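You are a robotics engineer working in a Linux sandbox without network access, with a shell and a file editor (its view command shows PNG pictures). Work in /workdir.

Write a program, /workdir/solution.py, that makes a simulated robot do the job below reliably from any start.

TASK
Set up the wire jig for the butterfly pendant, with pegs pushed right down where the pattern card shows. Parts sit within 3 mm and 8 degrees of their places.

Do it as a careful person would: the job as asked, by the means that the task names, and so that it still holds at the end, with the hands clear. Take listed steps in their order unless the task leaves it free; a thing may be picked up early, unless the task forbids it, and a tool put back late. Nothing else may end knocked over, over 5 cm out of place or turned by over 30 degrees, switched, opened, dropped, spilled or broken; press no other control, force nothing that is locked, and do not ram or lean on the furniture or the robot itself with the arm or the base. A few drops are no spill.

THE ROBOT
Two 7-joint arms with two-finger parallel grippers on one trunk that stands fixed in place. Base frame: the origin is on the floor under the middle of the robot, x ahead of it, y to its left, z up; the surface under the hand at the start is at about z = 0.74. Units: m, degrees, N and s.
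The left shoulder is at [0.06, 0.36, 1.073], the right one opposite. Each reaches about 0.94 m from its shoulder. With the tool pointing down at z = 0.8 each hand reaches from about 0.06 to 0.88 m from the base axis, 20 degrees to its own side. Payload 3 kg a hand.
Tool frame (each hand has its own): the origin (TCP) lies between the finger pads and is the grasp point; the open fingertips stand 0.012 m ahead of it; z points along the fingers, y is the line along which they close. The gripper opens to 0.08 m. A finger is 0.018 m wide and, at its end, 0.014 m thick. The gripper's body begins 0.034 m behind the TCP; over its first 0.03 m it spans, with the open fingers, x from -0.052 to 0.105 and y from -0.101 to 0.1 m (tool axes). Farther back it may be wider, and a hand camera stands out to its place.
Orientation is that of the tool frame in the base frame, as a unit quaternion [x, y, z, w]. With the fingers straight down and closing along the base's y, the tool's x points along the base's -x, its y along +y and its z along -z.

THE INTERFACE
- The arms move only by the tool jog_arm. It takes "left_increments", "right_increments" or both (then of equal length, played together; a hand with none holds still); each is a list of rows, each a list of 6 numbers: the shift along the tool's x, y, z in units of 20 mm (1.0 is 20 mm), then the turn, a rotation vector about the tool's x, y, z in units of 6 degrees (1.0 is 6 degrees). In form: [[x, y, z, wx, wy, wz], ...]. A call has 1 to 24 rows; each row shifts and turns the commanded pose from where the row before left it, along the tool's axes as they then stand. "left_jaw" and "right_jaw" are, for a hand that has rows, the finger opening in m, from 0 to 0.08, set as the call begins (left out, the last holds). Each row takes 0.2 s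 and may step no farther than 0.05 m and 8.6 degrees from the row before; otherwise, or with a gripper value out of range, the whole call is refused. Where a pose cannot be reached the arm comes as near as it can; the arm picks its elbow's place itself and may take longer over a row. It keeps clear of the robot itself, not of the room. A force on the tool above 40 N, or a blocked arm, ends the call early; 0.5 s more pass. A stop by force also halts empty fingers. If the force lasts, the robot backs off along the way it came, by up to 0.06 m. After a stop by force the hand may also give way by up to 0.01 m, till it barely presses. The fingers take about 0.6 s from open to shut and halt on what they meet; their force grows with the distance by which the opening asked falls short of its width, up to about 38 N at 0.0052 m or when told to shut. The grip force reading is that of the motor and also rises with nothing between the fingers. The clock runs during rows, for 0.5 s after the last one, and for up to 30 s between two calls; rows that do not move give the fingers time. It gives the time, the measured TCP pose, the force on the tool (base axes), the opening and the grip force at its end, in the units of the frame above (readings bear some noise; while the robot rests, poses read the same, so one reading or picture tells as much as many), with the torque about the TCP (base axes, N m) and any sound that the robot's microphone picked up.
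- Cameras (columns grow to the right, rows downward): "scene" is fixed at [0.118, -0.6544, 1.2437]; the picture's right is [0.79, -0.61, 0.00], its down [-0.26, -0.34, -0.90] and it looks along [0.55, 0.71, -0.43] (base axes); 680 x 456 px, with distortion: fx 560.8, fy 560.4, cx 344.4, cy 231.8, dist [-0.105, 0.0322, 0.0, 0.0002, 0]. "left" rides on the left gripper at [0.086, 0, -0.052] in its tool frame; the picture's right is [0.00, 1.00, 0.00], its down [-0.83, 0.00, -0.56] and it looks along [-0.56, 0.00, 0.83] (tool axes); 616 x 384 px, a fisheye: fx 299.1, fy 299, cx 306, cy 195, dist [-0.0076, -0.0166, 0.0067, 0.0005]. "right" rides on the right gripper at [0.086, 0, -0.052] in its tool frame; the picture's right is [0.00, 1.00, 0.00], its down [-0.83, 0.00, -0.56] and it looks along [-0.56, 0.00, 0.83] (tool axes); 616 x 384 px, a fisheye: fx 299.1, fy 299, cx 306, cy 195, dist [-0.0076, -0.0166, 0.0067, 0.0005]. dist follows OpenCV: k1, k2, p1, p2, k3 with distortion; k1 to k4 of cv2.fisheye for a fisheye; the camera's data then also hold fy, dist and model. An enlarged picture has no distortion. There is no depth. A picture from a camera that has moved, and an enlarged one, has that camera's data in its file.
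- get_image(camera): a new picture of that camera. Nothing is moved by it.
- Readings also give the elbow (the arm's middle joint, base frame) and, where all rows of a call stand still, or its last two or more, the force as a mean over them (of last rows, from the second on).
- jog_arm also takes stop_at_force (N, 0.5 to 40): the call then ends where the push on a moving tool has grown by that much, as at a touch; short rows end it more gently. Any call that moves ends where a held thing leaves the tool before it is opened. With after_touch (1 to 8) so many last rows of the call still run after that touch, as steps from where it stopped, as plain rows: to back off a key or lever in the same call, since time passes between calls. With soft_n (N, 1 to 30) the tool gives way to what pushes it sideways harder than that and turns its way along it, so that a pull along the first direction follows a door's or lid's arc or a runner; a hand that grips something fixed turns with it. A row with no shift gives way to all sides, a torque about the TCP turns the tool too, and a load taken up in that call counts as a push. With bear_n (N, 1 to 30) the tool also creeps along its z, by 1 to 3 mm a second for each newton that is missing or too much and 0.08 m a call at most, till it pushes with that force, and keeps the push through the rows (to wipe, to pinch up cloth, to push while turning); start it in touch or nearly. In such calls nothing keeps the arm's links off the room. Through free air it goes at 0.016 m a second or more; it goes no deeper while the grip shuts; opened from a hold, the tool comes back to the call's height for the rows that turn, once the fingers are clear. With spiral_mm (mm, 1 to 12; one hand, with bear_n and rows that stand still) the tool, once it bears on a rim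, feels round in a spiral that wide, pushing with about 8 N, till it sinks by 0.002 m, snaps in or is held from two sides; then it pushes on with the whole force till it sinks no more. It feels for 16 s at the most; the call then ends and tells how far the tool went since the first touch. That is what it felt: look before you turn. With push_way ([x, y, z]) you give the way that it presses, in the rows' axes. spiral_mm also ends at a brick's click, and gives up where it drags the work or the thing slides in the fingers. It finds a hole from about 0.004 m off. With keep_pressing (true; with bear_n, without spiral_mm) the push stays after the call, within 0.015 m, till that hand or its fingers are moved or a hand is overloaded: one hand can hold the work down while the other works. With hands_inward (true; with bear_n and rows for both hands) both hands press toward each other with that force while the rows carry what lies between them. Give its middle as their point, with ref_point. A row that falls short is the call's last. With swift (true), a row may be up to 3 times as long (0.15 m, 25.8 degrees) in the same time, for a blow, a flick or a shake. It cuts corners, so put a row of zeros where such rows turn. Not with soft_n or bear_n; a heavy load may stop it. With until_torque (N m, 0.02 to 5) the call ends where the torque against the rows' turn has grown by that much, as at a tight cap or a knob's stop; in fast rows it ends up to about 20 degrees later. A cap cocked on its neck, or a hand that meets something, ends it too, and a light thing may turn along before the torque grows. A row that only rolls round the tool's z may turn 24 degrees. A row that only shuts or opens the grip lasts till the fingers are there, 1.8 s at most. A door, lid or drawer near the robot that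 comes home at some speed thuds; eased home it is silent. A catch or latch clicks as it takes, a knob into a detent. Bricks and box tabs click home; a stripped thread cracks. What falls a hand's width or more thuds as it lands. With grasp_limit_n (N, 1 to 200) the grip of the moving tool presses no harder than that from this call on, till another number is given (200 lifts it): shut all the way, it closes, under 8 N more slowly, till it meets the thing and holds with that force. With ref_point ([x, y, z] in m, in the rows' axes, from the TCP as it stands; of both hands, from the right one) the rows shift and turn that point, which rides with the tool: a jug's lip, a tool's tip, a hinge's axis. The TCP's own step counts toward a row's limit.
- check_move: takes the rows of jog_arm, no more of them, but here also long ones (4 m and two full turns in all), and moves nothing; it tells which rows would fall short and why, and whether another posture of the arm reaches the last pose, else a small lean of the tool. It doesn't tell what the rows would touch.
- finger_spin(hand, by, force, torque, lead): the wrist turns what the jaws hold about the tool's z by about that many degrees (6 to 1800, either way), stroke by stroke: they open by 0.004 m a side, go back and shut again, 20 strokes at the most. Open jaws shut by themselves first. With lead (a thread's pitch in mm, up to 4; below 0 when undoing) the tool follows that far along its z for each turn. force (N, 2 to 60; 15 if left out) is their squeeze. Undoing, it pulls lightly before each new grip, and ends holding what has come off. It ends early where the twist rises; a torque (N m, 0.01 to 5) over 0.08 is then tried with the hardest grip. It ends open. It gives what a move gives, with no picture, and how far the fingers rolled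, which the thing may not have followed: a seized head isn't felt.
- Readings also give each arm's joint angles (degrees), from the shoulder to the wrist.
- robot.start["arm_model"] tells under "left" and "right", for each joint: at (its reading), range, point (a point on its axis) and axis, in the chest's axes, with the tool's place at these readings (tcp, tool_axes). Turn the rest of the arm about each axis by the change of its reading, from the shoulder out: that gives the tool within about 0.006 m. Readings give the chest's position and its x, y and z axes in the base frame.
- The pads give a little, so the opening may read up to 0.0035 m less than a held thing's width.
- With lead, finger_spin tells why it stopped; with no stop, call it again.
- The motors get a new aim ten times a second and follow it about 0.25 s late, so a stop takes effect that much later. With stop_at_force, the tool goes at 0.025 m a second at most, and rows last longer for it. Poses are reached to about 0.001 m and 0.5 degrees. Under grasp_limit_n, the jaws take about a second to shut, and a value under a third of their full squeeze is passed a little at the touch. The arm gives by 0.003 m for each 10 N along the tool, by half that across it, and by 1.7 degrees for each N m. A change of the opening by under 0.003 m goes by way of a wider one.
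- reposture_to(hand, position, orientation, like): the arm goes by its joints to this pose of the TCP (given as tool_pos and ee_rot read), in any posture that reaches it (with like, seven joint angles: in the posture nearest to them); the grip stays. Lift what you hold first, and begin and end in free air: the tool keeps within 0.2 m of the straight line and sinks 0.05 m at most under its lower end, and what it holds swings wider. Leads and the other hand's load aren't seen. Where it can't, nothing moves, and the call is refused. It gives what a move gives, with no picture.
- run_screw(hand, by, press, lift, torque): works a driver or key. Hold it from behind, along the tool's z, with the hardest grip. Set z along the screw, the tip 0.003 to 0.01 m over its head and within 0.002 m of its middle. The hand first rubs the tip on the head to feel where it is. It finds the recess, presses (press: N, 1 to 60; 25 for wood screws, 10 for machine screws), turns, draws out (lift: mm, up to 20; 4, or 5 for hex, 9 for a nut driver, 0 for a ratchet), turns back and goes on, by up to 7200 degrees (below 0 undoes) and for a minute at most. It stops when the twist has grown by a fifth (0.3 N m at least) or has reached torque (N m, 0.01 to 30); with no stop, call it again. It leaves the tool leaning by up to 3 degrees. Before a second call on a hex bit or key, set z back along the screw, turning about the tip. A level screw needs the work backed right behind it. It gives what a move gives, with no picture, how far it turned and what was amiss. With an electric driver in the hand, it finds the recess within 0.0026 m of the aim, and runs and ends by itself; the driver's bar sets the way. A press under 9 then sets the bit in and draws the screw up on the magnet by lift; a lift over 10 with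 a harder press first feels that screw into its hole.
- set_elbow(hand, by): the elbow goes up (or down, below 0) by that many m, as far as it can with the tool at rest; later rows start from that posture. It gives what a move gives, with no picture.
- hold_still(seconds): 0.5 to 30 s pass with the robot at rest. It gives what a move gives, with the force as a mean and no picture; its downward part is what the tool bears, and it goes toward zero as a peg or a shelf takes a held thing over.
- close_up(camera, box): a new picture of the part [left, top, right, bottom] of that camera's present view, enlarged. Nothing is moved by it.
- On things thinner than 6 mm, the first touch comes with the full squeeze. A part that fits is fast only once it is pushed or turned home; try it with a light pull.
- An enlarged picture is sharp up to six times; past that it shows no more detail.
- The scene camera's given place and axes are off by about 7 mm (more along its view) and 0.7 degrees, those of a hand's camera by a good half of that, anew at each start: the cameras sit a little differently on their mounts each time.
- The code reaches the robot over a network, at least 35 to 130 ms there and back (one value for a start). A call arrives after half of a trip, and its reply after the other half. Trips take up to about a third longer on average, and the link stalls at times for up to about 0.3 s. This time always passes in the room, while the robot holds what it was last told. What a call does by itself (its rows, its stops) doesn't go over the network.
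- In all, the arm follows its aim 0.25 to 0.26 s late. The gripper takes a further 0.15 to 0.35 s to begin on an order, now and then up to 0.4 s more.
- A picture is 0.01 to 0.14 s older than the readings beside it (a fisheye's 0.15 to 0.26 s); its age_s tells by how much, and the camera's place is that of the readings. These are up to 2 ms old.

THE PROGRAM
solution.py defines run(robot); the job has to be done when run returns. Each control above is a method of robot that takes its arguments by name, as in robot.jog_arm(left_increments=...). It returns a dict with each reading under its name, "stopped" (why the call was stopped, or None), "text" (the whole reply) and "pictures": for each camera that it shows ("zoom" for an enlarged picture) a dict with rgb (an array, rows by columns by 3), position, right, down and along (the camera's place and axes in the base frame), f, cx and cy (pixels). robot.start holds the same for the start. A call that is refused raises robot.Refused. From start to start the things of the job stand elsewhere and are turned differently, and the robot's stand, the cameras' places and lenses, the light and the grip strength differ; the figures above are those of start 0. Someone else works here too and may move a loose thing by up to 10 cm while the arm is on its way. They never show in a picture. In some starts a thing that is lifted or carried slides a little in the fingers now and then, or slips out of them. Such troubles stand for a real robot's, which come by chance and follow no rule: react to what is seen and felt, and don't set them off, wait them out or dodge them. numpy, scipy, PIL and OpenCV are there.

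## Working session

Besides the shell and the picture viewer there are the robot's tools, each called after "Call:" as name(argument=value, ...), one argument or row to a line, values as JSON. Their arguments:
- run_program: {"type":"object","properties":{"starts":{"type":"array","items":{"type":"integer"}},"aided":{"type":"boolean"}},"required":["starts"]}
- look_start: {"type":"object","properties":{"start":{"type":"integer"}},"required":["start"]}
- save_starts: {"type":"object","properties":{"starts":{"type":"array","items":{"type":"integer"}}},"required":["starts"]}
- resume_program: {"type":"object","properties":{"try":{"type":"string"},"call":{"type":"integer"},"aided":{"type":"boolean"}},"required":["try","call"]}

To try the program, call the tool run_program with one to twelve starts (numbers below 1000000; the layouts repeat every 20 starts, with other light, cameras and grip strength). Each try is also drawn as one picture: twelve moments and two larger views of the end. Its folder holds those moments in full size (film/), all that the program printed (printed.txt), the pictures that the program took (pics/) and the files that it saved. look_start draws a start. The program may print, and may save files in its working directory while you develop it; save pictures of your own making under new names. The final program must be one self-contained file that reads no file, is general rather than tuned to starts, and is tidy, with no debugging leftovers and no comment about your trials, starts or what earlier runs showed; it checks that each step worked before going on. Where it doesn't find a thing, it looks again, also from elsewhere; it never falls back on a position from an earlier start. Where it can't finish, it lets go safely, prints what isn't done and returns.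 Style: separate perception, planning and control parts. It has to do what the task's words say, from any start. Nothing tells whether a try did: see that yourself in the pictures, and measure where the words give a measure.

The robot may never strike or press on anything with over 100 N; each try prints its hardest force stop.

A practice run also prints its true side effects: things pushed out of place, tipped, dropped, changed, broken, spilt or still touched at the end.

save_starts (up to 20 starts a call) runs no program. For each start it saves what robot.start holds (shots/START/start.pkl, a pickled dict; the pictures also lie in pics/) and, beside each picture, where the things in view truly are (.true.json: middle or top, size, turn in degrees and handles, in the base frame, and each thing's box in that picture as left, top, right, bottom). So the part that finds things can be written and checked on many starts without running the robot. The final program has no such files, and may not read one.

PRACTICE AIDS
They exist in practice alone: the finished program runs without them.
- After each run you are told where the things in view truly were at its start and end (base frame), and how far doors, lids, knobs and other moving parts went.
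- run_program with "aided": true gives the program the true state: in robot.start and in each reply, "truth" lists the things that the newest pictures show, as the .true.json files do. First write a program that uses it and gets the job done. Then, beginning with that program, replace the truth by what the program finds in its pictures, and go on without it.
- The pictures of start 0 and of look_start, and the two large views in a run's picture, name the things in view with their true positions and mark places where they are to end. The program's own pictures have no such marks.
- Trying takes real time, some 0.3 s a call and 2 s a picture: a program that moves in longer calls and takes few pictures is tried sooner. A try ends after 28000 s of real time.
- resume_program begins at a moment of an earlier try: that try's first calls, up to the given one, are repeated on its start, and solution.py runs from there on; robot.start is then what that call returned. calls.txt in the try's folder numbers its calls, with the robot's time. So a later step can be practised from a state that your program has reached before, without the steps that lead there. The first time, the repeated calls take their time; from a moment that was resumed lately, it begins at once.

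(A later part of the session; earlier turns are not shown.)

```bash
cd /workdir; wc -l src/*.py; cat src/10_head.py src/20_camera.py src/30_plate.py src/35_card.py
```

```text
   95 src/10_head.py
  174 src/20_camera.py
  206 src/30_plate.py
   54 src/35_card.py
  276 src/40_pegs.py
  177 src/45_scene.py
  190 src/60_plan.py
  182 src/65_grasps.py
  107 src/70_control.py
  290 src/80_job.py
 1751 total
"""Set up a wire jig: read the pattern card and push the pegs into the plate."""
import contextlib
import itertools
from dataclasses import dataclass

import cv2
import numpy as np
from scipy import ndimage
from scipy.optimize import least_squares, minimize
from scipy.spatial import cKDTree
from scipy.spatial.transform import Rotation

# Dimensions of the kit, in metres.
TABLE_Z = 0.74
PITCH = 0.018
COLUMNS, ROWS = 9, 7
PLATE_SIZE = np.array([0.200, 0.164, 0.016])
BLOCK_SIZE = np.array([0.144, 0.144, 0.018])
HOLE_RADIUS = 0.0026
CARD_PITCH, CARD_SLOPE, CARD_GRID_HEIGHT = 0.0297, 60.0, 0.112
CARD_EDGES = np.array([[-0.168, -0.118], [0.252, 0.178]])
HEAD_LENGTH, CHAMFER = 0.018, 0.001
PIN_LENGTH, PIN_RADIUS, TIP_RADIUS = 0.012, 0.0024, 0.0016
HEAD_RADIUS = {"gold": 0.012, "blue": 0.0095, "green": 0.0085, "red": 0.008, "black": 0.0065}

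FINGERTIP, FINGER_HALF_WIDTH = 0.0123, 0.009

WORK_AREA = ((0.25, 1.1), (-0.75, 0.85))
CLUTTER_STEP = 0.005
TALL = 0.25
CLOSE_RANGE = 0.24

UP = np.array([0.0, 0.0, 1.0])
TOOL_DOWN = np.diag([-1.0, 1.0, -1.0])
SIDE = {"left": 1.0, "right": -1.0}
OTHER = {"left": "right", "right": "left"}


def rot(axis, degrees):
    return Rotation.from_euler(axis, degrees, degrees=True).as_matrix()


def unit(vector):
    return vector / np.linalg.norm(vector, axis=-1, keepdims=True)


def wrap(degrees):
    return (degrees + 180.0) % 360.0 - 180.0


def heading(vector):
    return np.degrees(np.arctan2(vector[1], vector[0]))


def angle_between(a, b):
    return np.degrees(np.arccos(np.clip(unit(a) @ unit(b), -1.0, 1.0)))


def box_points(low, high, step):
    axes = [np.linspace(a, b, 1 + int(np.ceil((b - a) / step))) for a, b in zip(low, high)]
    return np.stack(np.meshgrid(*axes), axis=-1).reshape(-1, 3)


@dataclass
class Pose:
    """A rigid frame: origin p, and axes as the columns of R."""
    p: np.ndarray
    R: np.ndarray

    def __matmul__(self, other):
        return Pose(self.p + self.R @ other.p, self.R @ other.R)

    def inverse(self):
        return Pose(-self.R.T @ self.p, self.R.T)

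    def to_world(self, points):
        return np.asarray(points) @ self.R.T + self.p

    def to_local(self, points):
        return (np.asarray(points) - self.p) @ self.R

    def shifted(self, offset):
        return Pose(self.p + offset, self.R)

    def is_near(self, other, distance, radians=0.05):
        return np.linalg.norm(self.p - other.p) < distance and np.abs(self.R - other.R).max() < radians

    @staticmethod
    def from_vector(vector):
        return Pose(np.array(vector[:3], float), Rotation.from_rotvec(vector[3:6]).as_matrix())


CAMERA_MOUNT = Pose(np.array([0.086, 0.0, -0.052]), rot("y", -34.3) @ rot("z", 90))


# ----------------------------------------------------------------------------
# Perception: cameras
# ----------------------------------------------------------------------------

class View:
    """A hand camera's picture together with the model of that camera."""

    def __init__(self, picture, tool, opening, correction=None):
        self.tool, self.opening = tool, opening
        self.rgb = np.ascontiguousarray(picture["rgb"], dtype=np.uint8)
        self.size = np.array(self.rgb.shape[1::-1])
        self.focal = np.array([picture["f"], picture.get("fy", picture["f"])], float)
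        self.centre = np.array([picture["cx"], picture["cy"]], float)
        self.model = picture.get("model")
        self.dist = picture.get("dist")
        axes = np.column_stack([picture["right"], picture["down"], picture["along"]])
        self.stated = Pose(np.array(picture["position"], float), Rotation.from_matrix(axes).as_matrix())
        self.pose = self.stated if correction is None else self.stated @ correction

    def _bend(self, angle):
        """Distance from the optical centre, in focal lengths, of a ray at this angle."""
        k = self.dist
        if self.model == "fisheye":
            a2 = angle ** 2
            return angle * (1 + a2 * (k[0] + a2 * (k[1] + a2 * (k[2] + a2 * k[3]))))
        return np.tan(np.minimum(angle, 1.5))

    def project_local(self, local):
        across = np.maximum(np.hypot(local[..., 0], local[..., 1]), 1e-12)
        scale = self._bend(np.arctan2(across, local[..., 2])) / across
        return local[..., :2] * scale[..., None] * self.focal + self.centre

    def project(self, points):
        return self.project_local(self.pose.to_local(points))

    def rays(self, pixels):
        flat = (np.asarray(pixels, float) - self.centre) / self.focal
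        radius = np.maximum(np.linalg.norm(flat, axis=-1, keepdims=True), 1e-12)
        angles = np.linspace(0.0, 1.4, 1400)
        angle = np.interp(radius, self._bend(angles), angles)
        return np.concatenate([flat / radius * np.sin(angle), np.cos(angle)], axis=-1) @ self.pose.R.T

    def on_level(self, pixels, height):
        """Where the rays of these pixels meet a level plane."""
        rays = self.rays(pixels)
        return self.pose.p + rays * (height - self.pose.p[2]) / np.minimum(rays[..., 2:], -1e-3)

    def contains(self, pixels, margin=0):
        return np.all((pixels >= margin) & (pixels <= self.size - 1 - margin), axis=-1)

    def sees(self, points):
        """Which points lie in the picture without the camera's own hand before them."""
        local = self.pose.to_local(points)
        seen = self.contains(self.project_local(local), 1) & (unit(local)[..., 2] > 0.53)
        eye, points = self.tool.to_local(self.pose.p), self.tool.to_local(points)
        for x, reach, inner in ((0.011, 0.014, self.opening / 2 - 0.002), (-0.011, 0.014, self.opening / 2 - 0.002),
                                (0.022, -0.028, -1.0)):
            share = (eye[0] - x) / np.maximum(eye[0] - points[..., :1], 1e-6)
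            crossing = eye + share * (points - eye)
            across = np.abs(crossing[..., 1])
            outer = self.opening / 2 + 0.022 + 1.5 * (0.014 - crossing[..., 2])
            seen &= (crossing[..., 2] > reach) | (across < inner) | (across > outer)
        return seen

    def rectified(self, frame, half_size, step):
        """The picture as seen square-on in the x-y plane of a frame, with y running up."""
        xs = np.arange(-half_size[0], half_size[0] + step / 2, step)
        ys = np.arange(half_size[1], -half_size[1] - step / 2, -step)
        x, y = np.meshgrid(xs, ys)
        points = frame.to_world(np.dstack([x, y, np.zeros_like(x)]))
        return sample(self.rgb, self.project(points)), points


def sample(image, pixels):
    """Image values at sub-pixel places, given as a 2-D array of pixel pairs."""
    pixels = np.clip(pixels, -1e4, 1e4).astype(np.float32)
    return cv2.remap(image, pixels, None, cv2.INTER_LINEAR, borderMode=cv2.BORDER_REPLICATE)


def grey_of(rgb):
    return rgb.astype(np.float32).mean(axis=-1)


def ramp(values, zero, one):
    return np.clip((values - zero) / (one - zero), 0.0, 1.0)


def tints(rgb):
    """How green and how warm each pixel is, whatever its brightness."""
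    red, green, blue = np.moveaxis(rgb.astype(np.float32) + 3.0, -1, 0)
    mean = (red + green + blue) / 3
    return (green - (red + blue) / 2) / mean, (red - blue) / mean


def slopes_of(rgb, blur):
    """How a picture changes from column to column and from row to row, at a scale of so many pixels."""
    smooth = cv2.GaussianBlur(np.sqrt(rgb / np.float32(255)), (0, 0), blur)
    return [blur * np.gradient(smooth, axis=axis) for axis in (1, 0)]


def edge_strength(slopes, segments):
    """From 0 to 1, how sharply a picture with these slopes changes across each set of pixel segments."""
    along = unit(segments[..., 1, :] - segments[..., 0, :])
    by_column, by_row = (sample(slope, segments.mean(axis=-2)) for slope in slopes)
    change = np.linalg.norm(by_column * along[..., 1:] - by_row * along[..., :1], axis=-1)
    return np.mean(change / (change + 0.05), axis=-1)


class Patch:
    """The surroundings of a point in a view, redrawn square-on for matching outlines."""

    def __init__(self, view, point, half_size, step):
        along = unit(point - view.pose.p)
        right = unit(np.cross(view.pose.R[:, 1], along))
        self.camera = Pose(view.pose.p, np.column_stack([right, np.cross(along, right), along]))
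        self.rgb, self.points = view.rectified(Pose(point, self.camera.R * [1, -1, -1]), (half_size, half_size), step)
        self.focal = np.linalg.norm(point - view.pose.p) / step
        self.middle = half_size / step
        self.seen = view.sees(self.points)
        self.weight = None

    def weigh(self, likeness):
        """Pixels count for or against an outline by their likeness to the thing sought."""
        self.weight = ((2 * likeness - 1) * self.seen).astype(np.float32)
        return self

    def project(self, points):
        local = self.camera.to_local(points)
        return local[..., :2] / np.maximum(local[..., 2:], 0.01) * self.focal + self.middle

    def on_level(self, pixel, height):
        ray = self.camera.R @ np.append(np.subtract(pixel, self.middle), self.focal)
        return self.camera.p + ray * (height - self.camera.p[2]) / ray[2]

    def cover(self, parts):
        """Mask of the pixels covered by convex parts, each given by its corner points."""
        mask = np.zeros(self.seen.shape, np.uint8)
        for pixels in map(self.project, parts):
            pixels -= 0.4 * np.sign(pixels - pixels.mean(axis=0))
            cv2.fillConvexPoly(mask, cv2.convexHull(np.round(pixels * 16).astype(np.int32)), 1, cv2.LINE_8, 4)
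        return mask

    def score(self, parts):
        mask = self.cover(parts)
        return cv2.mean(self.weight, mask)[0] * cv2.countNonZero(mask)

    def best_shift(self, parts, reach):
        """The best score, and the shift in pixels that gives it, as the outline slides about."""
        outline = self.cover(parts)[reach:-reach, reach:-reach].astype(np.float32)
        _, score, _, place = cv2.minMaxLoc(cv2.matchTemplate(self.weight, outline, cv2.TM_CCORR))
        return score, np.subtract(place, reach)

    def agreement(self, parts, rim):
        """From -1 to 1: the outline is filled, and a rim of so many pixels round it is empty."""
        mask = self.cover(parts)
        grown = [cv2.dilate(mask, np.ones((2 * size + 1,) * 2, np.uint8)) for size in (rim // 2, rim // 2 + rim)]
        inside = self.weight[cv2.erode(mask, np.ones((rim - 1,) * 2, np.uint8)) > 0]
        around = self.weight[grown[1] > grown[0]]
        if np.count_nonzero(inside) < 0.35 * inside.size + 1:
            return 0.0
        return (inside.sum() - 2 * np.maximum(around, 0).sum()) / np.count_nonzero(inside)


def best_near(score, start, steps):
    """Parameters near a start that give the highest score."""
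    start, steps = np.asarray(start, float), np.asarray(steps, float)
    simplex = np.vstack([np.zeros(len(start)), np.eye(len(start))])
    for scale in (1.0, -0.4):
        found = minimize(lambda x: -score(start + x * steps), simplex[0], method="Nelder-Mead",
                         options={"initial_simplex": scale * simplex, "xatol": 0.03, "fatol": np.inf, "maxfev": 250})
        start = start + found.x * steps
    return start


# ----------------------------------------------------------------------------
# Perception: the plate, and the hand cameras' calibration on its holes
# ----------------------------------------------------------------------------

ALL_CELLS = np.array(list(itertools.product(range(COLUMNS), range(ROWS))))


def cell_offsets(cells, pitch=PITCH):
    """Places of (column, row) cells in a frame at the grid's middle; row A is at +y."""
    cells = np.asarray(cells, float)
    x = (cells[..., 0] - (COLUMNS - 1) / 2) * pitch
    y = ((ROWS - 1) / 2 - cells[..., 1]) * pitch
    return np.stack([x, y, np.zeros_like(x)], axis=-1)


def cell_name(cell):
    return f"{'ABCDEFG'[cell[1]]}{cell[0] + 1}"


def dark_spots(view, frame, half_size, pitch, contrast):
    """Small dark spots on an even ground in the x-y plane of a frame, in that frame."""
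    flat, points = view.rectified(frame, half_size, pitch / 26)
    shade = cv2.GaussianBlur(flat[..., 0].astype(np.float32), (0, 0), 1.3) + 4.0
    ring = np.array([np.roll(shade, (round(8 * np.sin(a)), round(8 * np.cos(a))), (0, 1))
                     for a in np.arange(12) * np.pi / 6])
    darkest = ring.min(axis=0)
    peaks = (shade < (1 - contrast) * darkest) & (shade == ndimage.minimum_filter(shade, 7))
    peaks &= ring.max(axis=0) - darkest < 0.8 * (darkest - shade)
    middles = cv2.connectedComponentsWithStats(cv2.dilate(peaks.astype(np.uint8), np.ones((5, 5))))[3][1:]
    columns, rows = np.round(middles).astype(int).T
    return frame.to_local(points[rows, columns])


def grow_lattice(spots, seed, step_x, step_y):
    """Integer coordinates of the spots that lie on the lattice through a seed spot."""
    index = (spots - seed) @ np.linalg.inv(np.array([step_x, step_y]))
    for reach in (1, 2, 4, 8, 8):
        nearest = np.round(index)
        on_grid = (np.abs(index - nearest).max(axis=1) < 0.17) & (np.abs(nearest).max(axis=1) <= reach)
        if on_grid.sum() < 5:
            return None
        if reach <= 2:
            padded = np.column_stack([spots, np.ones(len(spots))])
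            index = padded @ np.linalg.lstsq(padded[on_grid], nearest[on_grid], rcond=None)[0]
        else:
            homography = cv2.findHomography(spots[on_grid], nearest[on_grid])[0]
            if homography is None:
                return None
            index = cv2.perspectiveTransform(spots[None], homography)[0]
    return np.flatnonzero(on_grid), nearest[on_grid].astype(int)


def full_grid(members, index):
    """Cells of lattice members that span the whole grid, else None; half a turn stays open."""
    for turned in (index, index[:, ::-1] * [1, -1]):
        best = None
        for origin in itertools.product(np.unique(turned[:, 0]), np.unique(turned[:, 1])):
            inside = np.all((turned >= origin) & (turned < np.add(origin, (COLUMNS, ROWS))), axis=1)
            if best is None or inside.sum() > best[0].sum():
                best = inside, turned[inside] - origin
        inside, cells = best
        borders = [(cells[:, 0] == 0), (cells[:, 0] == COLUMNS - 1), (cells[:, 1] == 0), (cells[:, 1] == ROWS - 1)]
        if inside.sum() >= 25 and (~inside).sum() <= 5 and min(b.sum() for b in borders) >= 2:
            return members[inside], cells
    return None


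def find_grid(spots, pitch):
    """Indices and cells of the spots that form a whole grid of about this pitch, or None."""
    if len(spots) < 25:
        return None
    flat = spots[:, :2].copy()
    gaps, neighbours = cKDTree(flat).query(flat, 5)
    unevenness = np.ptp(gaps[:, 1:], axis=1) + 0.2 * np.abs(gaps[:, 1] - pitch)
    for seed in np.argsort(unevenness)[:10]:
        step = flat[neighbours[seed, 1]] - flat[seed]
        lattice = grow_lattice(flat, flat[seed], step, np.array([step[1], -step[0]]))
        grid = lattice and full_grid(*lattice)
        if grid and 0.65 < np.linalg.norm(step) / pitch < 1.45:
            return grid
    return None


def level_fit(cells, points):
    """The level frame that carries these cells to these points."""
    local = cell_offsets(cells)
    a, b = local - local.mean(axis=0), points - points.mean(axis=0)
    yaw = np.degrees(np.arctan2(np.sum(a[:, 0] * b[:, 1] - a[:, 1] * b[:, 0]), np.sum(a[:, :2] * b[:, :2])))
    return Pose(points.mean(axis=0) - rot("z", yaw) @ local.mean(axis=0), rot("z", yaw))


def hole_rim_centre(view, grey, point):
    """Middle of the circular rim round a dark spot, or None if the rim is not a hole's."""
    angles = np.arange(24) * np.pi / 12
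    spokes = np.column_stack([np.cos(angles), np.sin(angles), np.zeros(24)])
    radii = np.linspace(0.0, 0.0052, 53)
    for _ in range(2):
        pixels = view.project(point + spokes[:, None] * radii[:, None])
        if not view.contains(pixels).all():
            return None
        profile = sample(grey, pixels)
        if profile[:, :8].mean() > 0.8 * np.percentile(profile[:, -6:], 10):
            return None
        slope = np.maximum(np.gradient(profile, axis=1), 0)[:, 12:44] ** 4 + 1e-9
        rim = (slope @ radii[12:44]) / slope.sum(axis=1)
        design = np.column_stack([spokes[:, :2], np.ones(24)])
        fit = np.linalg.lstsq(design, rim, rcond=None)[0]
        point = point + [fit[0], fit[1], 0.0]
    is_round = np.std(rim - design @ fit) < 0.0003 and abs(fit[2] - HOLE_RADIUS) < 0.0008
    return point if is_round else None


def glyph(character, size=24):
    canvas = np.zeros((120, 120), np.uint8)
    cv2.putText(canvas, character, (20, 95), cv2.FONT_HERSHEY_SIMPLEX, 3.0, 255, 12)
    x, y, w, h = cv2.boundingRect(canvas)
    side = int(h * 1.5)
    patch = cv2.getRectSubPix(canvas, (side, side), (x + w / 2, y + h / 2))
    return cv2.GaussianBlur(cv2.resize(patch, (size, size), interpolation=cv2.INTER_AREA), (0, 0), 1.0)


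def label_score(view, cells, pixels):
    """How well the print round the grid reads as 1 to 9 and A to G for this numbering."""
    points = view.on_level(pixels, TABLE_Z + PLATE_SIZE[2])
    homography = cv2.findHomography(cells.astype(float), points[:, :2])[0]
    labels = [(str(c + 1), (c, r)) for c in range(COLUMNS) for r in (-0.93, ROWS - 0.07)]
    labels += [("ABCDEFG"[r], (c, r)) for r in range(ROWS) for c in (-0.93, COLUMNS - 0.07)]
    offsets = np.dstack(np.meshgrid(*[(np.arange(30) - 14.5) / 24] * 2))
    grey = grey_of(view.rgb)
    scores = []
    for character, place in labels:
        flat = cv2.perspectiveTransform(offsets + place, homography)
        patch = view.project(np.dstack([flat, np.full((30, 30), points[0, 2])]))
        if view.contains(patch).all():
            match = cv2.matchTemplate(sample(grey, patch), glyph(character).astype(np.float32), cv2.TM_CCOEFF_NORMED)
            scores.append(match.max())
    return np.mean(scores) if scores else 0.0


def find_holes(view, near, reach):
    """The plate's holes in a view, as (cells, pixels) numbered by the printed labels, or None."""
    spots = near + dark_spots(view, Pose(near, np.eye(3)), (reach, reach), PITCH, 0.2)
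    grid = find_grid(spots, PITCH)
    if grid is None:
        return None
    members, cells = grid
    options = [cells, [COLUMNS - 1, ROWS - 1] - cells]
    scores = [label_score(view, option, view.project(spots[members])) for option in options]
    if abs(scores[0] - scores[1]) < 0.08:
        return None
    return refine_holes(view, options[int(np.argmax(scores))], spots[members])


def refine_holes(view, cells, points):
    grey = grey_of(view.rgb)
    rims = [hole_rim_centre(view, grey, point) for point in points]
    good = [k for k, rim in enumerate(rims) if rim is not None]
    if len(good) < 8:
        return None
    return cells[good], view.project(np.array([rims[k] for k in good]))


def fit_plate(sightings, mounts=()):
    """Plate frame from (hand, view, cells, pixels) sightings.

    The camera mounts of the hands named in `mounts` are fitted along with it.
    Returns the frame, those mounts' corrections and each sighting's error in pixels.
    """
    _, view, cells, pixels = sightings[-1]
    guess = level_fit(cells, view.on_level(pixels, TABLE_Z + PLATE_SIZE[2]))

    def unpack(x):
        corrections = {hand: Pose.from_vector(x[4 + 6 * k:]) for k, hand in enumerate(mounts)}
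        return Pose(guess.p + x[:3], guess.R @ rot("z", np.degrees(x[3]))), corrections

    def errors(x):
        plate, corrections = unpack(x)
        for hand, view, cells, pixels in sightings:
            camera = view.stated @ corrections[hand] if hand in corrections else view.pose
            yield (view.project_local(camera.to_local(plate.to_world(cell_offsets(cells)))) - pixels).ravel()

    def residuals(x):
        return np.concatenate([*errors(x), [x[2] / 0.0005], x[4:] / 0.01])

    x = least_squares(residuals, np.zeros(4 + 6 * len(mounts)), x_scale=0.001, loss="soft_l1").x
    return (*unpack(x), [np.sqrt(np.mean(e ** 2)) for e in errors(x)])


def plate_sightings(views):
    """(hand, view, cells, pixels) for each (hand, view) that shows the plate."""
    sightings = []
    for hand, view in sorted(views, key=lambda pair: abs(pair[1].pose.p[1])):
        if sightings:
            holes = find_holes(view, fit_plate(sightings[:1])[0].p, 0.14)
        else:
            holes = find_holes(view, view.on_level(view.centre, TABLE_Z + PLATE_SIZE[2]), 0.32)
        sightings += [(hand, view, *holes)] if holes else []
    return sightings


def follow_plate(view, frame):
    """The plate's exact frame from a part of its holes, or None if they are not where this frame has them."""
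    holes = refine_holes(view, ALL_CELLS, frame.to_world(cell_offsets(ALL_CELLS)))
    return holes and fit_plate([(None, view, *holes)])[0]


# ----------------------------------------------------------------------------
# Perception: the pattern card
# ----------------------------------------------------------------------------

CARD_INKS = {None: (1.0, 1.0, 1.0), "gold": (0.95, 0.78, 0.33), "blue": (0.22, 0.42, 0.9),
             "red": (0.87, 0.22, 0.22), "green": (0.2, 0.65, 0.33), "black": (0.22, 0.22, 0.24)}


def card_frame(place, yaw, slope=CARD_SLOPE):
    """Frame at the middle of the card's grid: x along the rows, y up the card."""
    return Pose(np.asarray(place, float), rot("z", yaw - 90) @ rot("x", slope))


def card_corners(card):
    return card.to_world([(x, y, 0.0) for x, y in itertools.product(*CARD_EDGES.T)])


def find_card(view):
    """The card's frame from the grid of dots printed on it, or None."""
    guess = card_frame(view.on_level(view.centre, TABLE_Z + CARD_GRID_HEIGHT), heading(view.pose.R[:, 2]))
    spots = dark_spots(view, guess, (0.35, 0.2), CARD_PITCH, 0.07)
    grid = find_grid(spots, CARD_PITCH)
    if grid is None:
        return None
    members, cells = grid
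    if np.cov(spots[members, 1], cells[:, 1])[0, 1] > 0:
        cells = [COLUMNS - 1, ROWS - 1] - cells
    pixels = view.project(guess.to_world(spots[members]))

    def errors(x):
        return (view.project(card_frame(x[:3], *x[3:]).to_world(cell_offsets(cells, CARD_PITCH))) - pixels).ravel()

    fit = least_squares(errors, [*guess.p, heading(view.pose.R[:, 2]), CARD_SLOPE], loss="soft_l1", f_scale=0.5)
    stands_on_table = abs(fit.x[2] - guess.p[2]) < 0.008
    return card_frame(fit.x[:3], *fit.x[3:]) if stands_on_table and np.median(np.abs(fit.fun)) < 1 else None


def read_pattern(view, card):
    """Peg colour for each cell that bears a disc, or None if some cell is unclear."""
    angles = np.arange(12) * np.pi / 6
    ring = CARD_PITCH * np.column_stack([np.cos(angles), np.sin(angles), np.zeros(12)])
    middles = cell_offsets(ALL_CELLS, CARD_PITCH)[:, None]
    if not view.sees(card.to_world(middles)).all():
        return None
    ink = np.median(sample(view.rgb, view.project(card.to_world(middles + 0.2 * ring))), axis=1)
    paper = np.percentile(sample(view.rgb, view.project(card.to_world(middles + 0.72 * ring))), 70, axis=1)
    misfit = np.linalg.norm((ink / (paper + 1))[:, None] - np.array(list(CARD_INKS.values())), axis=2)
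    ranked = np.sort(misfit, axis=1)
    if np.any(ranked[:, 0] > 0.8 * ranked[:, 1]):
        return None
    colours = [list(CARD_INKS)[k] for k in misfit.argmin(axis=1)]
    return {tuple(cell): colour for cell, colour in zip(ALL_CELLS.tolist(), colours) if colour} or None
```

```bash
cd /workdir; cat src/40_pegs.py src/45_scene.py
```

```text
# ----------------------------------------------------------------------------
# Perception: pegs
# ----------------------------------------------------------------------------

def circle(centre, axis, radius, count=20):
    first = unit(np.cross(axis, np.eye(3)[np.argmin(np.abs(axis))]))
    angles = np.arange(count)[:, None] * 2 * np.pi / count
    return centre + radius * (np.cos(angles) * first + np.sin(angles) * np.cross(axis, first))


@dataclass(eq=False)
class Peg:
    """A peg by its shoulder, where the pin leaves the head, and its axis towards the pin's tip."""
    colour: str
    shoulder: np.ndarray
    axis: np.ndarray
    sunk: bool = False

    @property
    def radius(self):
        return HEAD_RADIUS[self.colour]

    @property
    def middle(self):
        return self.at(-HEAD_LENGTH / 2)

    @property
    def upright(self):
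        return self.axis[2] < -0.9

    @property
    def lying(self):
        return abs(self.axis[2]) <= 0.9

    def at(self, distance):
        return self.shoulder + distance * self.axis

    def carried_by(self, motion):
        return Peg(self.colour, motion.to_world(self.shoulder), motion.R @ self.axis)

    def parts(self):
        """Corner points of the head, and of the pin unless that is sunk in a hole."""
        ring = circle(0.0, self.axis, 1.0)
        head = [(-HEAD_LENGTH, self.radius - CHAMFER), (CHAMFER - HEAD_LENGTH, self.radius), (0.0, self.radius)]
        pin = [(0.0, PIN_RADIUS), (PIN_LENGTH - 0.002, PIN_RADIUS), (PIN_LENGTH, TIP_RADIUS)]
        profiles = [head] if self.sunk else [head, pin]
        return [np.vstack([self.at(along) + radius * ring for along, radius in profile]) for profile in profiles]

    def surface(self):
        head = [circle(self.at(along), self.axis, self.radius) for along in np.linspace(-HEAD_LENGTH, 0, 10)]
        pin = [circle(self.at(along), self.axis, PIN_RADIUS, 8) for along in np.linspace(0, PIN_LENGTH - 0.002, 8)]
        return np.vstack([*head, *pin, circle(self.at(PIN_LENGTH), self.axis, TIP_RADIUS, 8)])


def paint_likeness(rgb, colour, ground=None):
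    """From 0 to 1, how much each pixel looks like a peg of this colour."""
    red, green, blue = cv2.split(rgb.astype(np.float32) / 255)
    value = np.maximum(np.maximum(red, green), blue)
    scale = value + 0.03
    glare = ramp(value, 0.88, 0.96)
    if colour == "gold":
        yellow = np.maximum(ramp((green - blue) / scale, 0.28, 0.40), ramp(green, 0.9, 0.96) * ramp(green - blue, 0.08, 0.2))
        return yellow * ramp((red - green) / scale, -0.14, -0.05)
    if colour == "red":
        return ramp((red - np.maximum(green, blue)) / scale + 0.16 * glare, 0.36, 0.60)
    if colour == "green":
        return ramp((green - np.maximum(red, blue)) / scale, 0.10, 0.30)
    if colour == "blue":
        deep = ramp((blue - green) / scale, 0.14, 0.34) * ramp((green - red) / scale, -0.02, 0.14)
        return np.maximum(deep, ramp(blue, 0.88, 0.96) * ramp(blue - red, 0.14, 0.26))
    saturation = (value - np.minimum(np.minimum(red, green), blue)) / scale
    shade = value * (1 + 3 * np.clip(tints(rgb)[0], -0.03, 0.12)) + 0.6 * np.maximum(saturation - 0.22, 0)
    limit = np.clip(0.62 * (np.percentile(shade, 35) if ground is None else ground), 0.15, 0.34)
    return ramp(shade, 1.25 * limit, 0.75 * limit)


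def peg_patch(view, colour, point, step, slabs=()):
    """A patch weighted for a peg; a slab may hide the peg, and its shaded side may pass for black."""
    patch = Patch(view, point, 0.036, step)
    patch.weigh(paint_likeness(patch.rgb, colour))
    for slab in slabs:
        top = patch.cover([slab.corners()[:4]]) > 0
        if not slab.covers(point, -0.008):
            patch.weight[top] = np.maximum(patch.weight[top], -0.1)
        if colour == "black":
            sides = (patch.cover([slab.corners()]) > 0) & ~top
            patch.weight[sides] = np.minimum(patch.weight[sides], 0.0)
    return patch


def resting_peg(colour, stance, place):
    """A peg at rest with its head's middle over place[:2]; lying, it points towards place[2] degrees."""
    manner, floor = stance
    if manner == "lying":
        height, axis = HEAD_RADIUS[colour], np.array([np.cos(np.radians(place[2])), np.sin(np.radians(place[2])), 0.0])
    else:
        height, axis = HEAD_LENGTH / 2 + PIN_LENGTH * (manner == "on its pin"), UP if manner == "on its head" else -UP
    return Peg(colour, np.array([place[0], place[1], floor + height]) + axis * HEAD_LENGTH / 2, axis, manner == "seated")


def stances_near(point, slabs):
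    """The (manner, floor height) pairs in which a peg could rest near a point."""
    tops = [slab.top for slab in slabs if slab.covers(point, 0.012)]
    loose = itertools.product(("on its pin", "on its head", "lying"), tops + [TABLE_Z])
    return [("seated", top) for top in tops] + list(loose)


def can_rest(peg, stance, slabs):
    if stance[1] == TABLE_Z:
        return not any(slab.covers(peg.middle, 0.002) for slab in slabs)
    return any(slab.top == stance[1] and slab.covers(peg.middle, -0.012 * (stance[0] == "seated")) for slab in slabs)


@dataclass
class Sighting:
    """What one view says about one peg: for each stance, the best placing and its merit."""
    colour: str
    pegs: dict
    merits: dict
    agreement: float
    distance: float
    weight: float


def sight_peg(view, colour, point, slabs):
    """Try a peg's outline in each stance on the blob at a point; None if none fits."""
    patch = peg_patch(view, colour, point, 0.0005, slabs)

    def placed(stance, shift, yaw):
        height = resting_peg(colour, stance, (0, 0, 0)).middle[2]
        return resting_peg(colour, stance, (*patch.on_level(patch.middle + shift, height)[:2], yaw))

    pegs, scores = {}, {}
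    for stance in stances_near(point, slabs):
        for yaw in range(0, 360, 12) if stance[0] == "lying" else [0]:
            score, shift = patch.best_shift(placed(stance, np.zeros(2), yaw).parts(), 14)
            if score > scores.get(stance, 0) and can_rest(placed(stance, shift, yaw), stance, slabs):
                pegs[stance], scores[stance] = placed(stance, shift, yaw), score
    if not pegs:
        return None
    best = max(scores, key=scores.get)
    agreement = patch.agreement(pegs[best].parts(), 4)
    merits = {stance: score / scores[best] for stance, score in scores.items()}
    distance = np.linalg.norm(point - view.pose.p)
    weight = agreement * (view.focal[0] / distance) ** 2
    return Sighting(colour, pegs, merits, agreement, distance, weight) if agreement > 0.45 else None


def refine_peg(view, peg, stance, slabs):
    """The exact place of a peg whose stance is known."""
    patch = peg_patch(view, peg.colour, peg.middle, 0.00025, slabs)
    count = 3 if peg.lying else 2
    place = best_near(lambda x: patch.score(resting_peg(peg.colour, stance, x).parts()),
                      [*peg.middle[:2], heading(peg.axis)][:count], [0.001, 0.001, 6][:count])
    return resting_peg(peg.colour, stance, place)


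def outline_strength(view, peg, shifts):
    """For each shift of a peg, how clear an edge the view shows all along its outline."""
    patch = Patch(view, peg.middle, 0.036, 0.00025)
    outline = cv2.findContours(patch.cover(peg.parts()), cv2.RETR_EXTERNAL, cv2.CHAIN_APPROX_NONE)[0][0][::3, 0]
    segments = np.stack([outline, np.roll(outline, 3, axis=0)], axis=1)
    moves = patch.project(peg.middle + shifts) - patch.middle
    return edge_strength(slopes_of(patch.rgb, 1.8), segments + moves[:, None, None])


def shows_peg(view, peg, slabs):
    """Whether a peg is at its place, by its colour or, under glare, by its outline."""
    return (peg_patch(view, peg.colour, peg.middle, 0.0005, slabs).agreement(peg.parts(), 4) > 0.4
            or outline_strength(view, peg, box_points((-0.0015, -0.0015, 0), (0.0015, 0.0015, 0), 0.0004)).max() > 0.42)


def stands_at(view, peg, slabs):
    """Whether a slanting view shows an upright peg at its place, and no higher."""
    sideways = unit(np.cross(UP, peg.middle - view.pose.p))
    shifts = box_points((-0.001, 0, -0.002), (0.001, 0, PIN_LENGTH), 0.0004) @ [sideways, np.zeros(3), UP]
    return shifts[outline_strength(view, peg, shifts).argmax(), 2] < 0.002 and shows_peg(view, peg, slabs)


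def facing_edges(radius):
    """Short segments along a peg's edges as seen from +x, with its axis along z and its head's middle at zero."""
    def arc(radius, across, along):
        return np.column_stack([radius * np.sqrt(1 - (across / radius) ** 2), across, np.full_like(across, along)])

    curves = [arc(TIP_RADIUS, np.linspace(-0.001, 0.001, 7), PIN_LENGTH)]
    for side in (1, -1):
        curves += [arc(side * (radius - CHAMFER), np.linspace(-1, 1, 11) * (radius - 0.003), -HEAD_LENGTH),
                   arc(radius, side * np.linspace(0.003, radius - 0.001, 7), -CHAMFER / 2),
                   np.linspace([0, side * PIN_RADIUS, 0.0075], [0, side * PIN_RADIUS, 0.01], 4)]
    return np.vstack([np.stack([curve[:-1], curve[1:]], axis=1) for curve in curves]) + HEAD_LENGTH / 2 * UP


def fit_held_peg(view, expected):
    """How the fingers hold a peg by its head, in the tool frame; None if the view does not show that.

    The pads leave it free to shift along the tool's x and z and to tilt about its y.
    """
    edges, eye = facing_edges(expected.radius), view.tool.to_local(view.pose.p)
    sight = unit((expected.middle - eye) * [1, 0, 1])
    ways = np.array([np.cross([0, 1, 0], sight), [0, 1, 0], sight])
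    middle, tilt = expected.middle * [1, 0, 1], np.degrees(np.arctan2(expected.axis[0], expected.axis[2]))

    def merit(slopes, shifts, turn):
        points = edges @ rot("y", tilt + turn).T + middle + (shifts @ ways)[:, None, None]
        return edge_strength(slopes, view.project(view.tool.to_world(points))) - np.abs(shifts) @ [5, 5, 12] - 0.001 * abs(turn)

    coarse, fine = (slopes_of(view.rgb, blur * view.focal[0] / np.linalg.norm(middle - eye)) for blur in (0.0003, 0.00015))
    shifts = np.array(list(itertools.product(np.arange(-20, 21) * 0.0004, (-0.0005, 0, 0.0005), np.arange(-3, 4) * 0.002)))
    turns = np.arange(-30, 31, 2.5)
    merits = np.array([merit(coarse, shifts, turn) for turn in turns])
    best_turn, best_shift = np.unravel_index(merits.argmax(), merits.shape)
    x = [*shifts[best_shift], turns[best_turn]]
    for level in (coarse, fine):
        x = best_near(lambda x: merit(level, x[None, :3], x[3])[0], x, [0.0002, 0.0002, 0.001, 1.5])
    axis = rot("y", tilt + x[3]) @ UP
    peg = Peg(expected.colour, middle + x[:3] @ ways + axis * HEAD_LENGTH / 2, axis)
    fit_held_peg.merit = merit(fine, x[None, :3], x[3])[0]
    return peg if merit(fine, x[None, :3], x[3])[0] > 0.3 else None


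class Track:
    """One peg as known from all its sightings; parallax between them helps to tell its stance."""

    def __init__(self, sighting):
        self.colour, self.sightings = sighting.colour, []
        self.stance = self.peg = None
        self.add(sighting)

    @property
    def confidence(self):
        return sum(sighting.agreement for sighting in self.sightings)

    def gap_to(self, sighting):
        nearest = self.sightings[-1]
        gaps = [np.linalg.norm(peg.middle - nearest.pegs[stance].middle)
                for stance, peg in sighting.pegs.items() if stance in nearest.pegs]
        return min(gaps, default=np.inf) if sighting.colour == self.colour else np.inf

    def add(self, sighting):
        """Take in a sighting; the last one in the list gives the place."""
        if sighting.distance < CLOSE_RANGE:
            unchanged = sighting.merits.get(self.stance, 0) > 0.8
            self.sightings = (self.sightings[-3:] if unchanged else []) + [sighting]
        else:
            self.sightings.append(sighting)
            self.sightings.sort(key=lambda s: s.weight)
        self.stance = max(self.sightings[-1].pegs, key=self._support)
        self.peg = self.sightings[-1].pegs[self.stance]

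    def _support(self, stance):
        place = self.sightings[-1].pegs[stance].middle
        merit = np.average([s.merits.get(stance, 0.5) for s in self.sightings], weights=[s.weight for s in self.sightings])
        spread = np.mean([np.linalg.norm(s.pegs[stance].middle - place) if stance in s.pegs else 0.01 for s in self.sightings])
        unusual = stance[0] == "on its head" or stance[1] > TABLE_Z and stance[0] != "seated"
        return merit - 30 * spread - 0.1 * unusual


def steepness(view, point):
    return angle_between(point - view.pose.p, -UP)


def coloured_spots(view):
    """(colour, point at peg height) for each peg-sized blob that a view shows from above."""
    below = np.array([*view.pose.p[:2], TABLE_Z + 0.015])
    reach = 1.2 * (view.pose.p[2] - below[2])
    flat, points = view.rectified(Pose(below, np.eye(3)), (reach, reach), 0.0015)
    seen = view.sees(points) & (np.linalg.norm(points - below, axis=-1) < reach)
    ground = cv2.medianBlur(np.ascontiguousarray(flat[..., 1]), 41) / 255 * 1.2
    for colour, radius in HEAD_RADIUS.items():
        likeness = (paint_likeness(flat, colour, ground) * seen).astype(np.float32)
        blob = cv2.GaussianBlur(likeness, (0, 0), 400 * radius) - cv2.GaussianBlur(likeness, (0, 0), 1700 * radius)
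        for point in points[(blob > 0.22) & (blob == ndimage.maximum_filter(blob, 15))]:
            if view.sees(circle(point, UP, radius + 0.005)).all():
                yield colour, point


# ----------------------------------------------------------------------------
# Perception: peg blocks and everything else on the table
# ----------------------------------------------------------------------------

@dataclass(eq=False)
class Slab:
    """The plate or a peg block; its frame lies in the middle of its top face."""
    frame: Pose
    size: np.ndarray

    @property
    def top(self):
        return TABLE_Z + self.size[2]

    def corners(self):
        shares = [(x, y, z) for z in (0, -1) for x in (-0.5, 0.5) for y in (-0.5, 0.5)]
        return self.frame.to_world(shares * self.size)

    def covers(self, points, margin=0.0):
        return np.all(np.abs(self.frame.to_local(points)[..., :2]) < self.size[:2] / 2 + margin, axis=-1)


def level_grid(step, height):
    x, y = np.meshgrid(np.arange(*WORK_AREA[0], step), np.arange(*WORK_AREA[1], step), indexing="ij")
    return np.dstack([x, y, np.full_like(x, height)])


def wood_likeness(rgb):
    green, warm = tints(rgb)
    return ramp(warm - green, 0.0, 0.25)


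def block_at(place):
    return Slab(Pose(np.array([*place[:2], TABLE_Z + BLOCK_SIZE[2]]), rot("z", place[2])), BLOCK_SIZE)


def fit_block(views, place):
    """The wooden block that the views show near (x, y, yaw), or None."""
    middle = block_at(place).frame.p
    patches = [Patch(view, middle, 0.14, 0.001) for view in views]
    for patch in patches:
        patch.weigh(wood_likeness(patch.rgb))

    def score(x):
        return sum(patch.score([block_at(x).corners()]) for patch in patches) - np.abs(x - place) @ [3000, 3000, 3]

    block = block_at(best_near(score, place, [0.005, 0.005, 4]))
    return block if max(patch.agreement([block.corners()], 6) for patch in patches) > 0.5 else None


def find_blocks(views):
    points = level_grid(0.004, TABLE_Z + BLOCK_SIZE[2])
    seen = np.array([view.sees(points) for view in views])
    wood = np.array([wood_likeness(sample(view.rgb, view.project(points))) for view in views])
    mask = ((wood * seen).sum(axis=0) > 0.6 * seen.sum(axis=0) + 0.1).astype(np.uint8)
    blocks = []
    for outline in cv2.findContours(mask, cv2.RETR_LIST, cv2.CHAIN_APPROX_SIMPLE)[0]:
        (column, row), sides, angle = cv2.minAreaRect(outline)
        if np.abs(np.multiply(sides, 0.004) - BLOCK_SIZE[:2]).max() < 0.03:
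            middle = points[int(row), int(column)]
            above = sorted((view for view in views if view.sees(middle)), key=lambda view: steepness(view, middle))
            blocks.append(above and fit_block(above[:3], [*middle[:2], -angle]))
    return [block for block in blocks if block]


def behind_card(card, eye, points, margin=0.0):
    """Whether the card stands between an eye and the points."""
    eye, points = card.to_local(eye), card.to_local(points)
    depth = np.minimum(points[..., 2:], -1e-9)
    crossing = (eye + (points - eye) * eye[2] / (eye[2] - depth))[..., :2]
    on_card = np.all((crossing > CARD_EDGES[0] - margin) & (crossing < CARD_EDGES[1] + margin), axis=-1)
    return on_card & (points[..., 2] < 0)


def table_and_cloth(view):
    """Masks of the pixels that show the bare table, and of those that show coloured cloth."""
    green, warm = tints(cv2.GaussianBlur(view.rgb, (0, 0), 1.0))
    likely = (green > 0.03) & (green < 0.2) & (np.abs(warm) < 0.4)
    usual_green, usual_warm = (np.median(tint[likely]) if likely.any() else 0.0 for tint in (green, warm))
    table = (green > 0.4 * usual_green) & (green < usual_green + 0.08) & (np.abs(warm - usual_warm) < 0.25)
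    cloth = (np.abs(green - usual_green / 2) > 0.13) & (warm < usual_warm - 0.05)
    return table, cv2.morphologyEx(cloth.astype(np.uint8), cv2.MORPH_CLOSE, np.ones((15, 15))) > 0


def clutter_heights(views, card, slabs):
    """Heights over the work area: a cloth rises as a heap from its rim, and the table's surroundings count as tall."""
    def broad(mask):
        return ndimage.binary_dilation(ndimage.binary_erosion(mask, iterations=4), iterations=7, mask=mask)

    floor = level_grid(CLUTTER_STEP, TABLE_Z + 0.005)
    seen, table, cloth = np.zeros((3, *floor.shape[:2]), bool)
    for view in views:
        pixels = np.clip(np.round(view.project(floor)), 0, view.size - 1).astype(int)
        visible = view.sees(floor) & ~behind_card(card, view.pose.p, floor, 0.005)
        visible &= np.linalg.norm((floor - view.pose.p)[..., :2], axis=-1) < 0.45
        shows_table, shows_cloth = (mask[pixels[..., 1], pixels[..., 0]] for mask in table_and_cloth(view))
        seen, table, cloth = seen | visible, table | visible & shows_table, cloth | visible & shows_cloth
    known = [slab.covers(floor, 0.01) for slab in slabs] + [behind_card(card, card.p + 100 * UP, floor, 0.01)]
    covered = seen & ~table & ~np.any(known, axis=0)
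    heaps = ndimage.binary_fill_holes(broad(covered & cloth))
    inward = CLUTTER_STEP * ndimage.distance_transform_edt(heaps)
    return np.minimum(inward + 10 * inward ** 2, 0.13) + TALL * broad(covered & ~heaps & (floor[..., 0] > 0.4))


class Scene:
    """What is known of the table."""

    def __init__(self):
        self.plate = self.card = self.pattern = None
        self.blocks, self.tracks = [], []
        self.heights = np.zeros(level_grid(CLUTTER_STEP, TABLE_Z).shape[:2])
        self.seated = []
        self.tried, self.grasps_tried = [], []

    @property
    def slabs(self):
        return [self.plate] + self.blocks

    def hole(self, cell):
        return self.plate.frame.to_world(cell_offsets(cell))

    def open_cells(self, colour=None):
        return [cell for cell, wanted in self.pattern.items() if cell not in self.seated and colour in (None, wanted)]

    def peg_in(self, cell):
        return Peg(self.pattern[cell], self.hole(cell), -UP, sunk=True)

    def seated_pegs(self):
        return [self.peg_in(cell) for cell in self.seated]

    def attempts(self, peg):
        """How often the job has turned to a peg at this place."""
        return sum(other.colour == peg.colour and np.linalg.norm(other.middle - peg.middle) < 0.02 for other in self.tried)

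    def forget(self, track):
        self.tracks = [other for other in self.tracks if other is not track]

    def in_the_open(self, view, point):
        """Whether a point seen in a view is neither print on the card nor a fleck on the clutter."""
        index = np.round((circle(point, UP, 0.012)[:, :2] - np.array(WORK_AREA)[:, 0]) / CLUTTER_STEP).astype(int)
        inside = np.all((index >= 0) & (index < self.heights.shape))
        return inside and np.mean(self.heights[tuple(index.T)] > 0) < 0.8 and not behind_card(self.card, view.pose.p, point)

    def observe(self, view):
        """Bring the loose pegs up to date with a view; returns the tracks that it shows."""
        shown = []
        for colour, point in coloured_spots(view):
            ray = unit(point - view.pose.p)
            if any(peg.colour == colour and np.linalg.norm(np.cross(peg.middle - point, ray)) < 0.008
                   for peg in self.seated_pegs() + [track.peg for track in shown]):
                continue
            sighting = self.in_the_open(view, point) and sight_peg(view, colour, point, self.slabs)
            if not sighting:
                continue
            track = min(self.tracks, key=lambda track: track.gap_to(sighting), default=None)
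            if track and track.gap_to(sighting) < 0.009:
                track.add(sighting)
            else:
                track = Track(sighting)
                self.tracks.append(track)
            shown.append(track)
        self.tracks = [track for track in self.tracks if track in shown or not self._ought_to_show(view, track.peg)]
        return shown

    def observe_closely(self, view):
        """As observe, for a view that is near enough to place the blocks more exactly too."""
        for k, block in enumerate(self.blocks):
            if view.sees(block.corners()[:4]).sum() >= 2:
                self.blocks[k] = fit_block([view], [*block.frame.p[:2], heading(block.frame.R[:, 0])]) or block
        return self.observe(view)

    @staticmethod
    def _ought_to_show(view, peg):
        near = np.linalg.norm(peg.middle - view.pose.p) < CLOSE_RANGE and steepness(view, peg.middle) < 30
        return near and view.sees(circle(peg.middle, UP, 0.025)).all()
```

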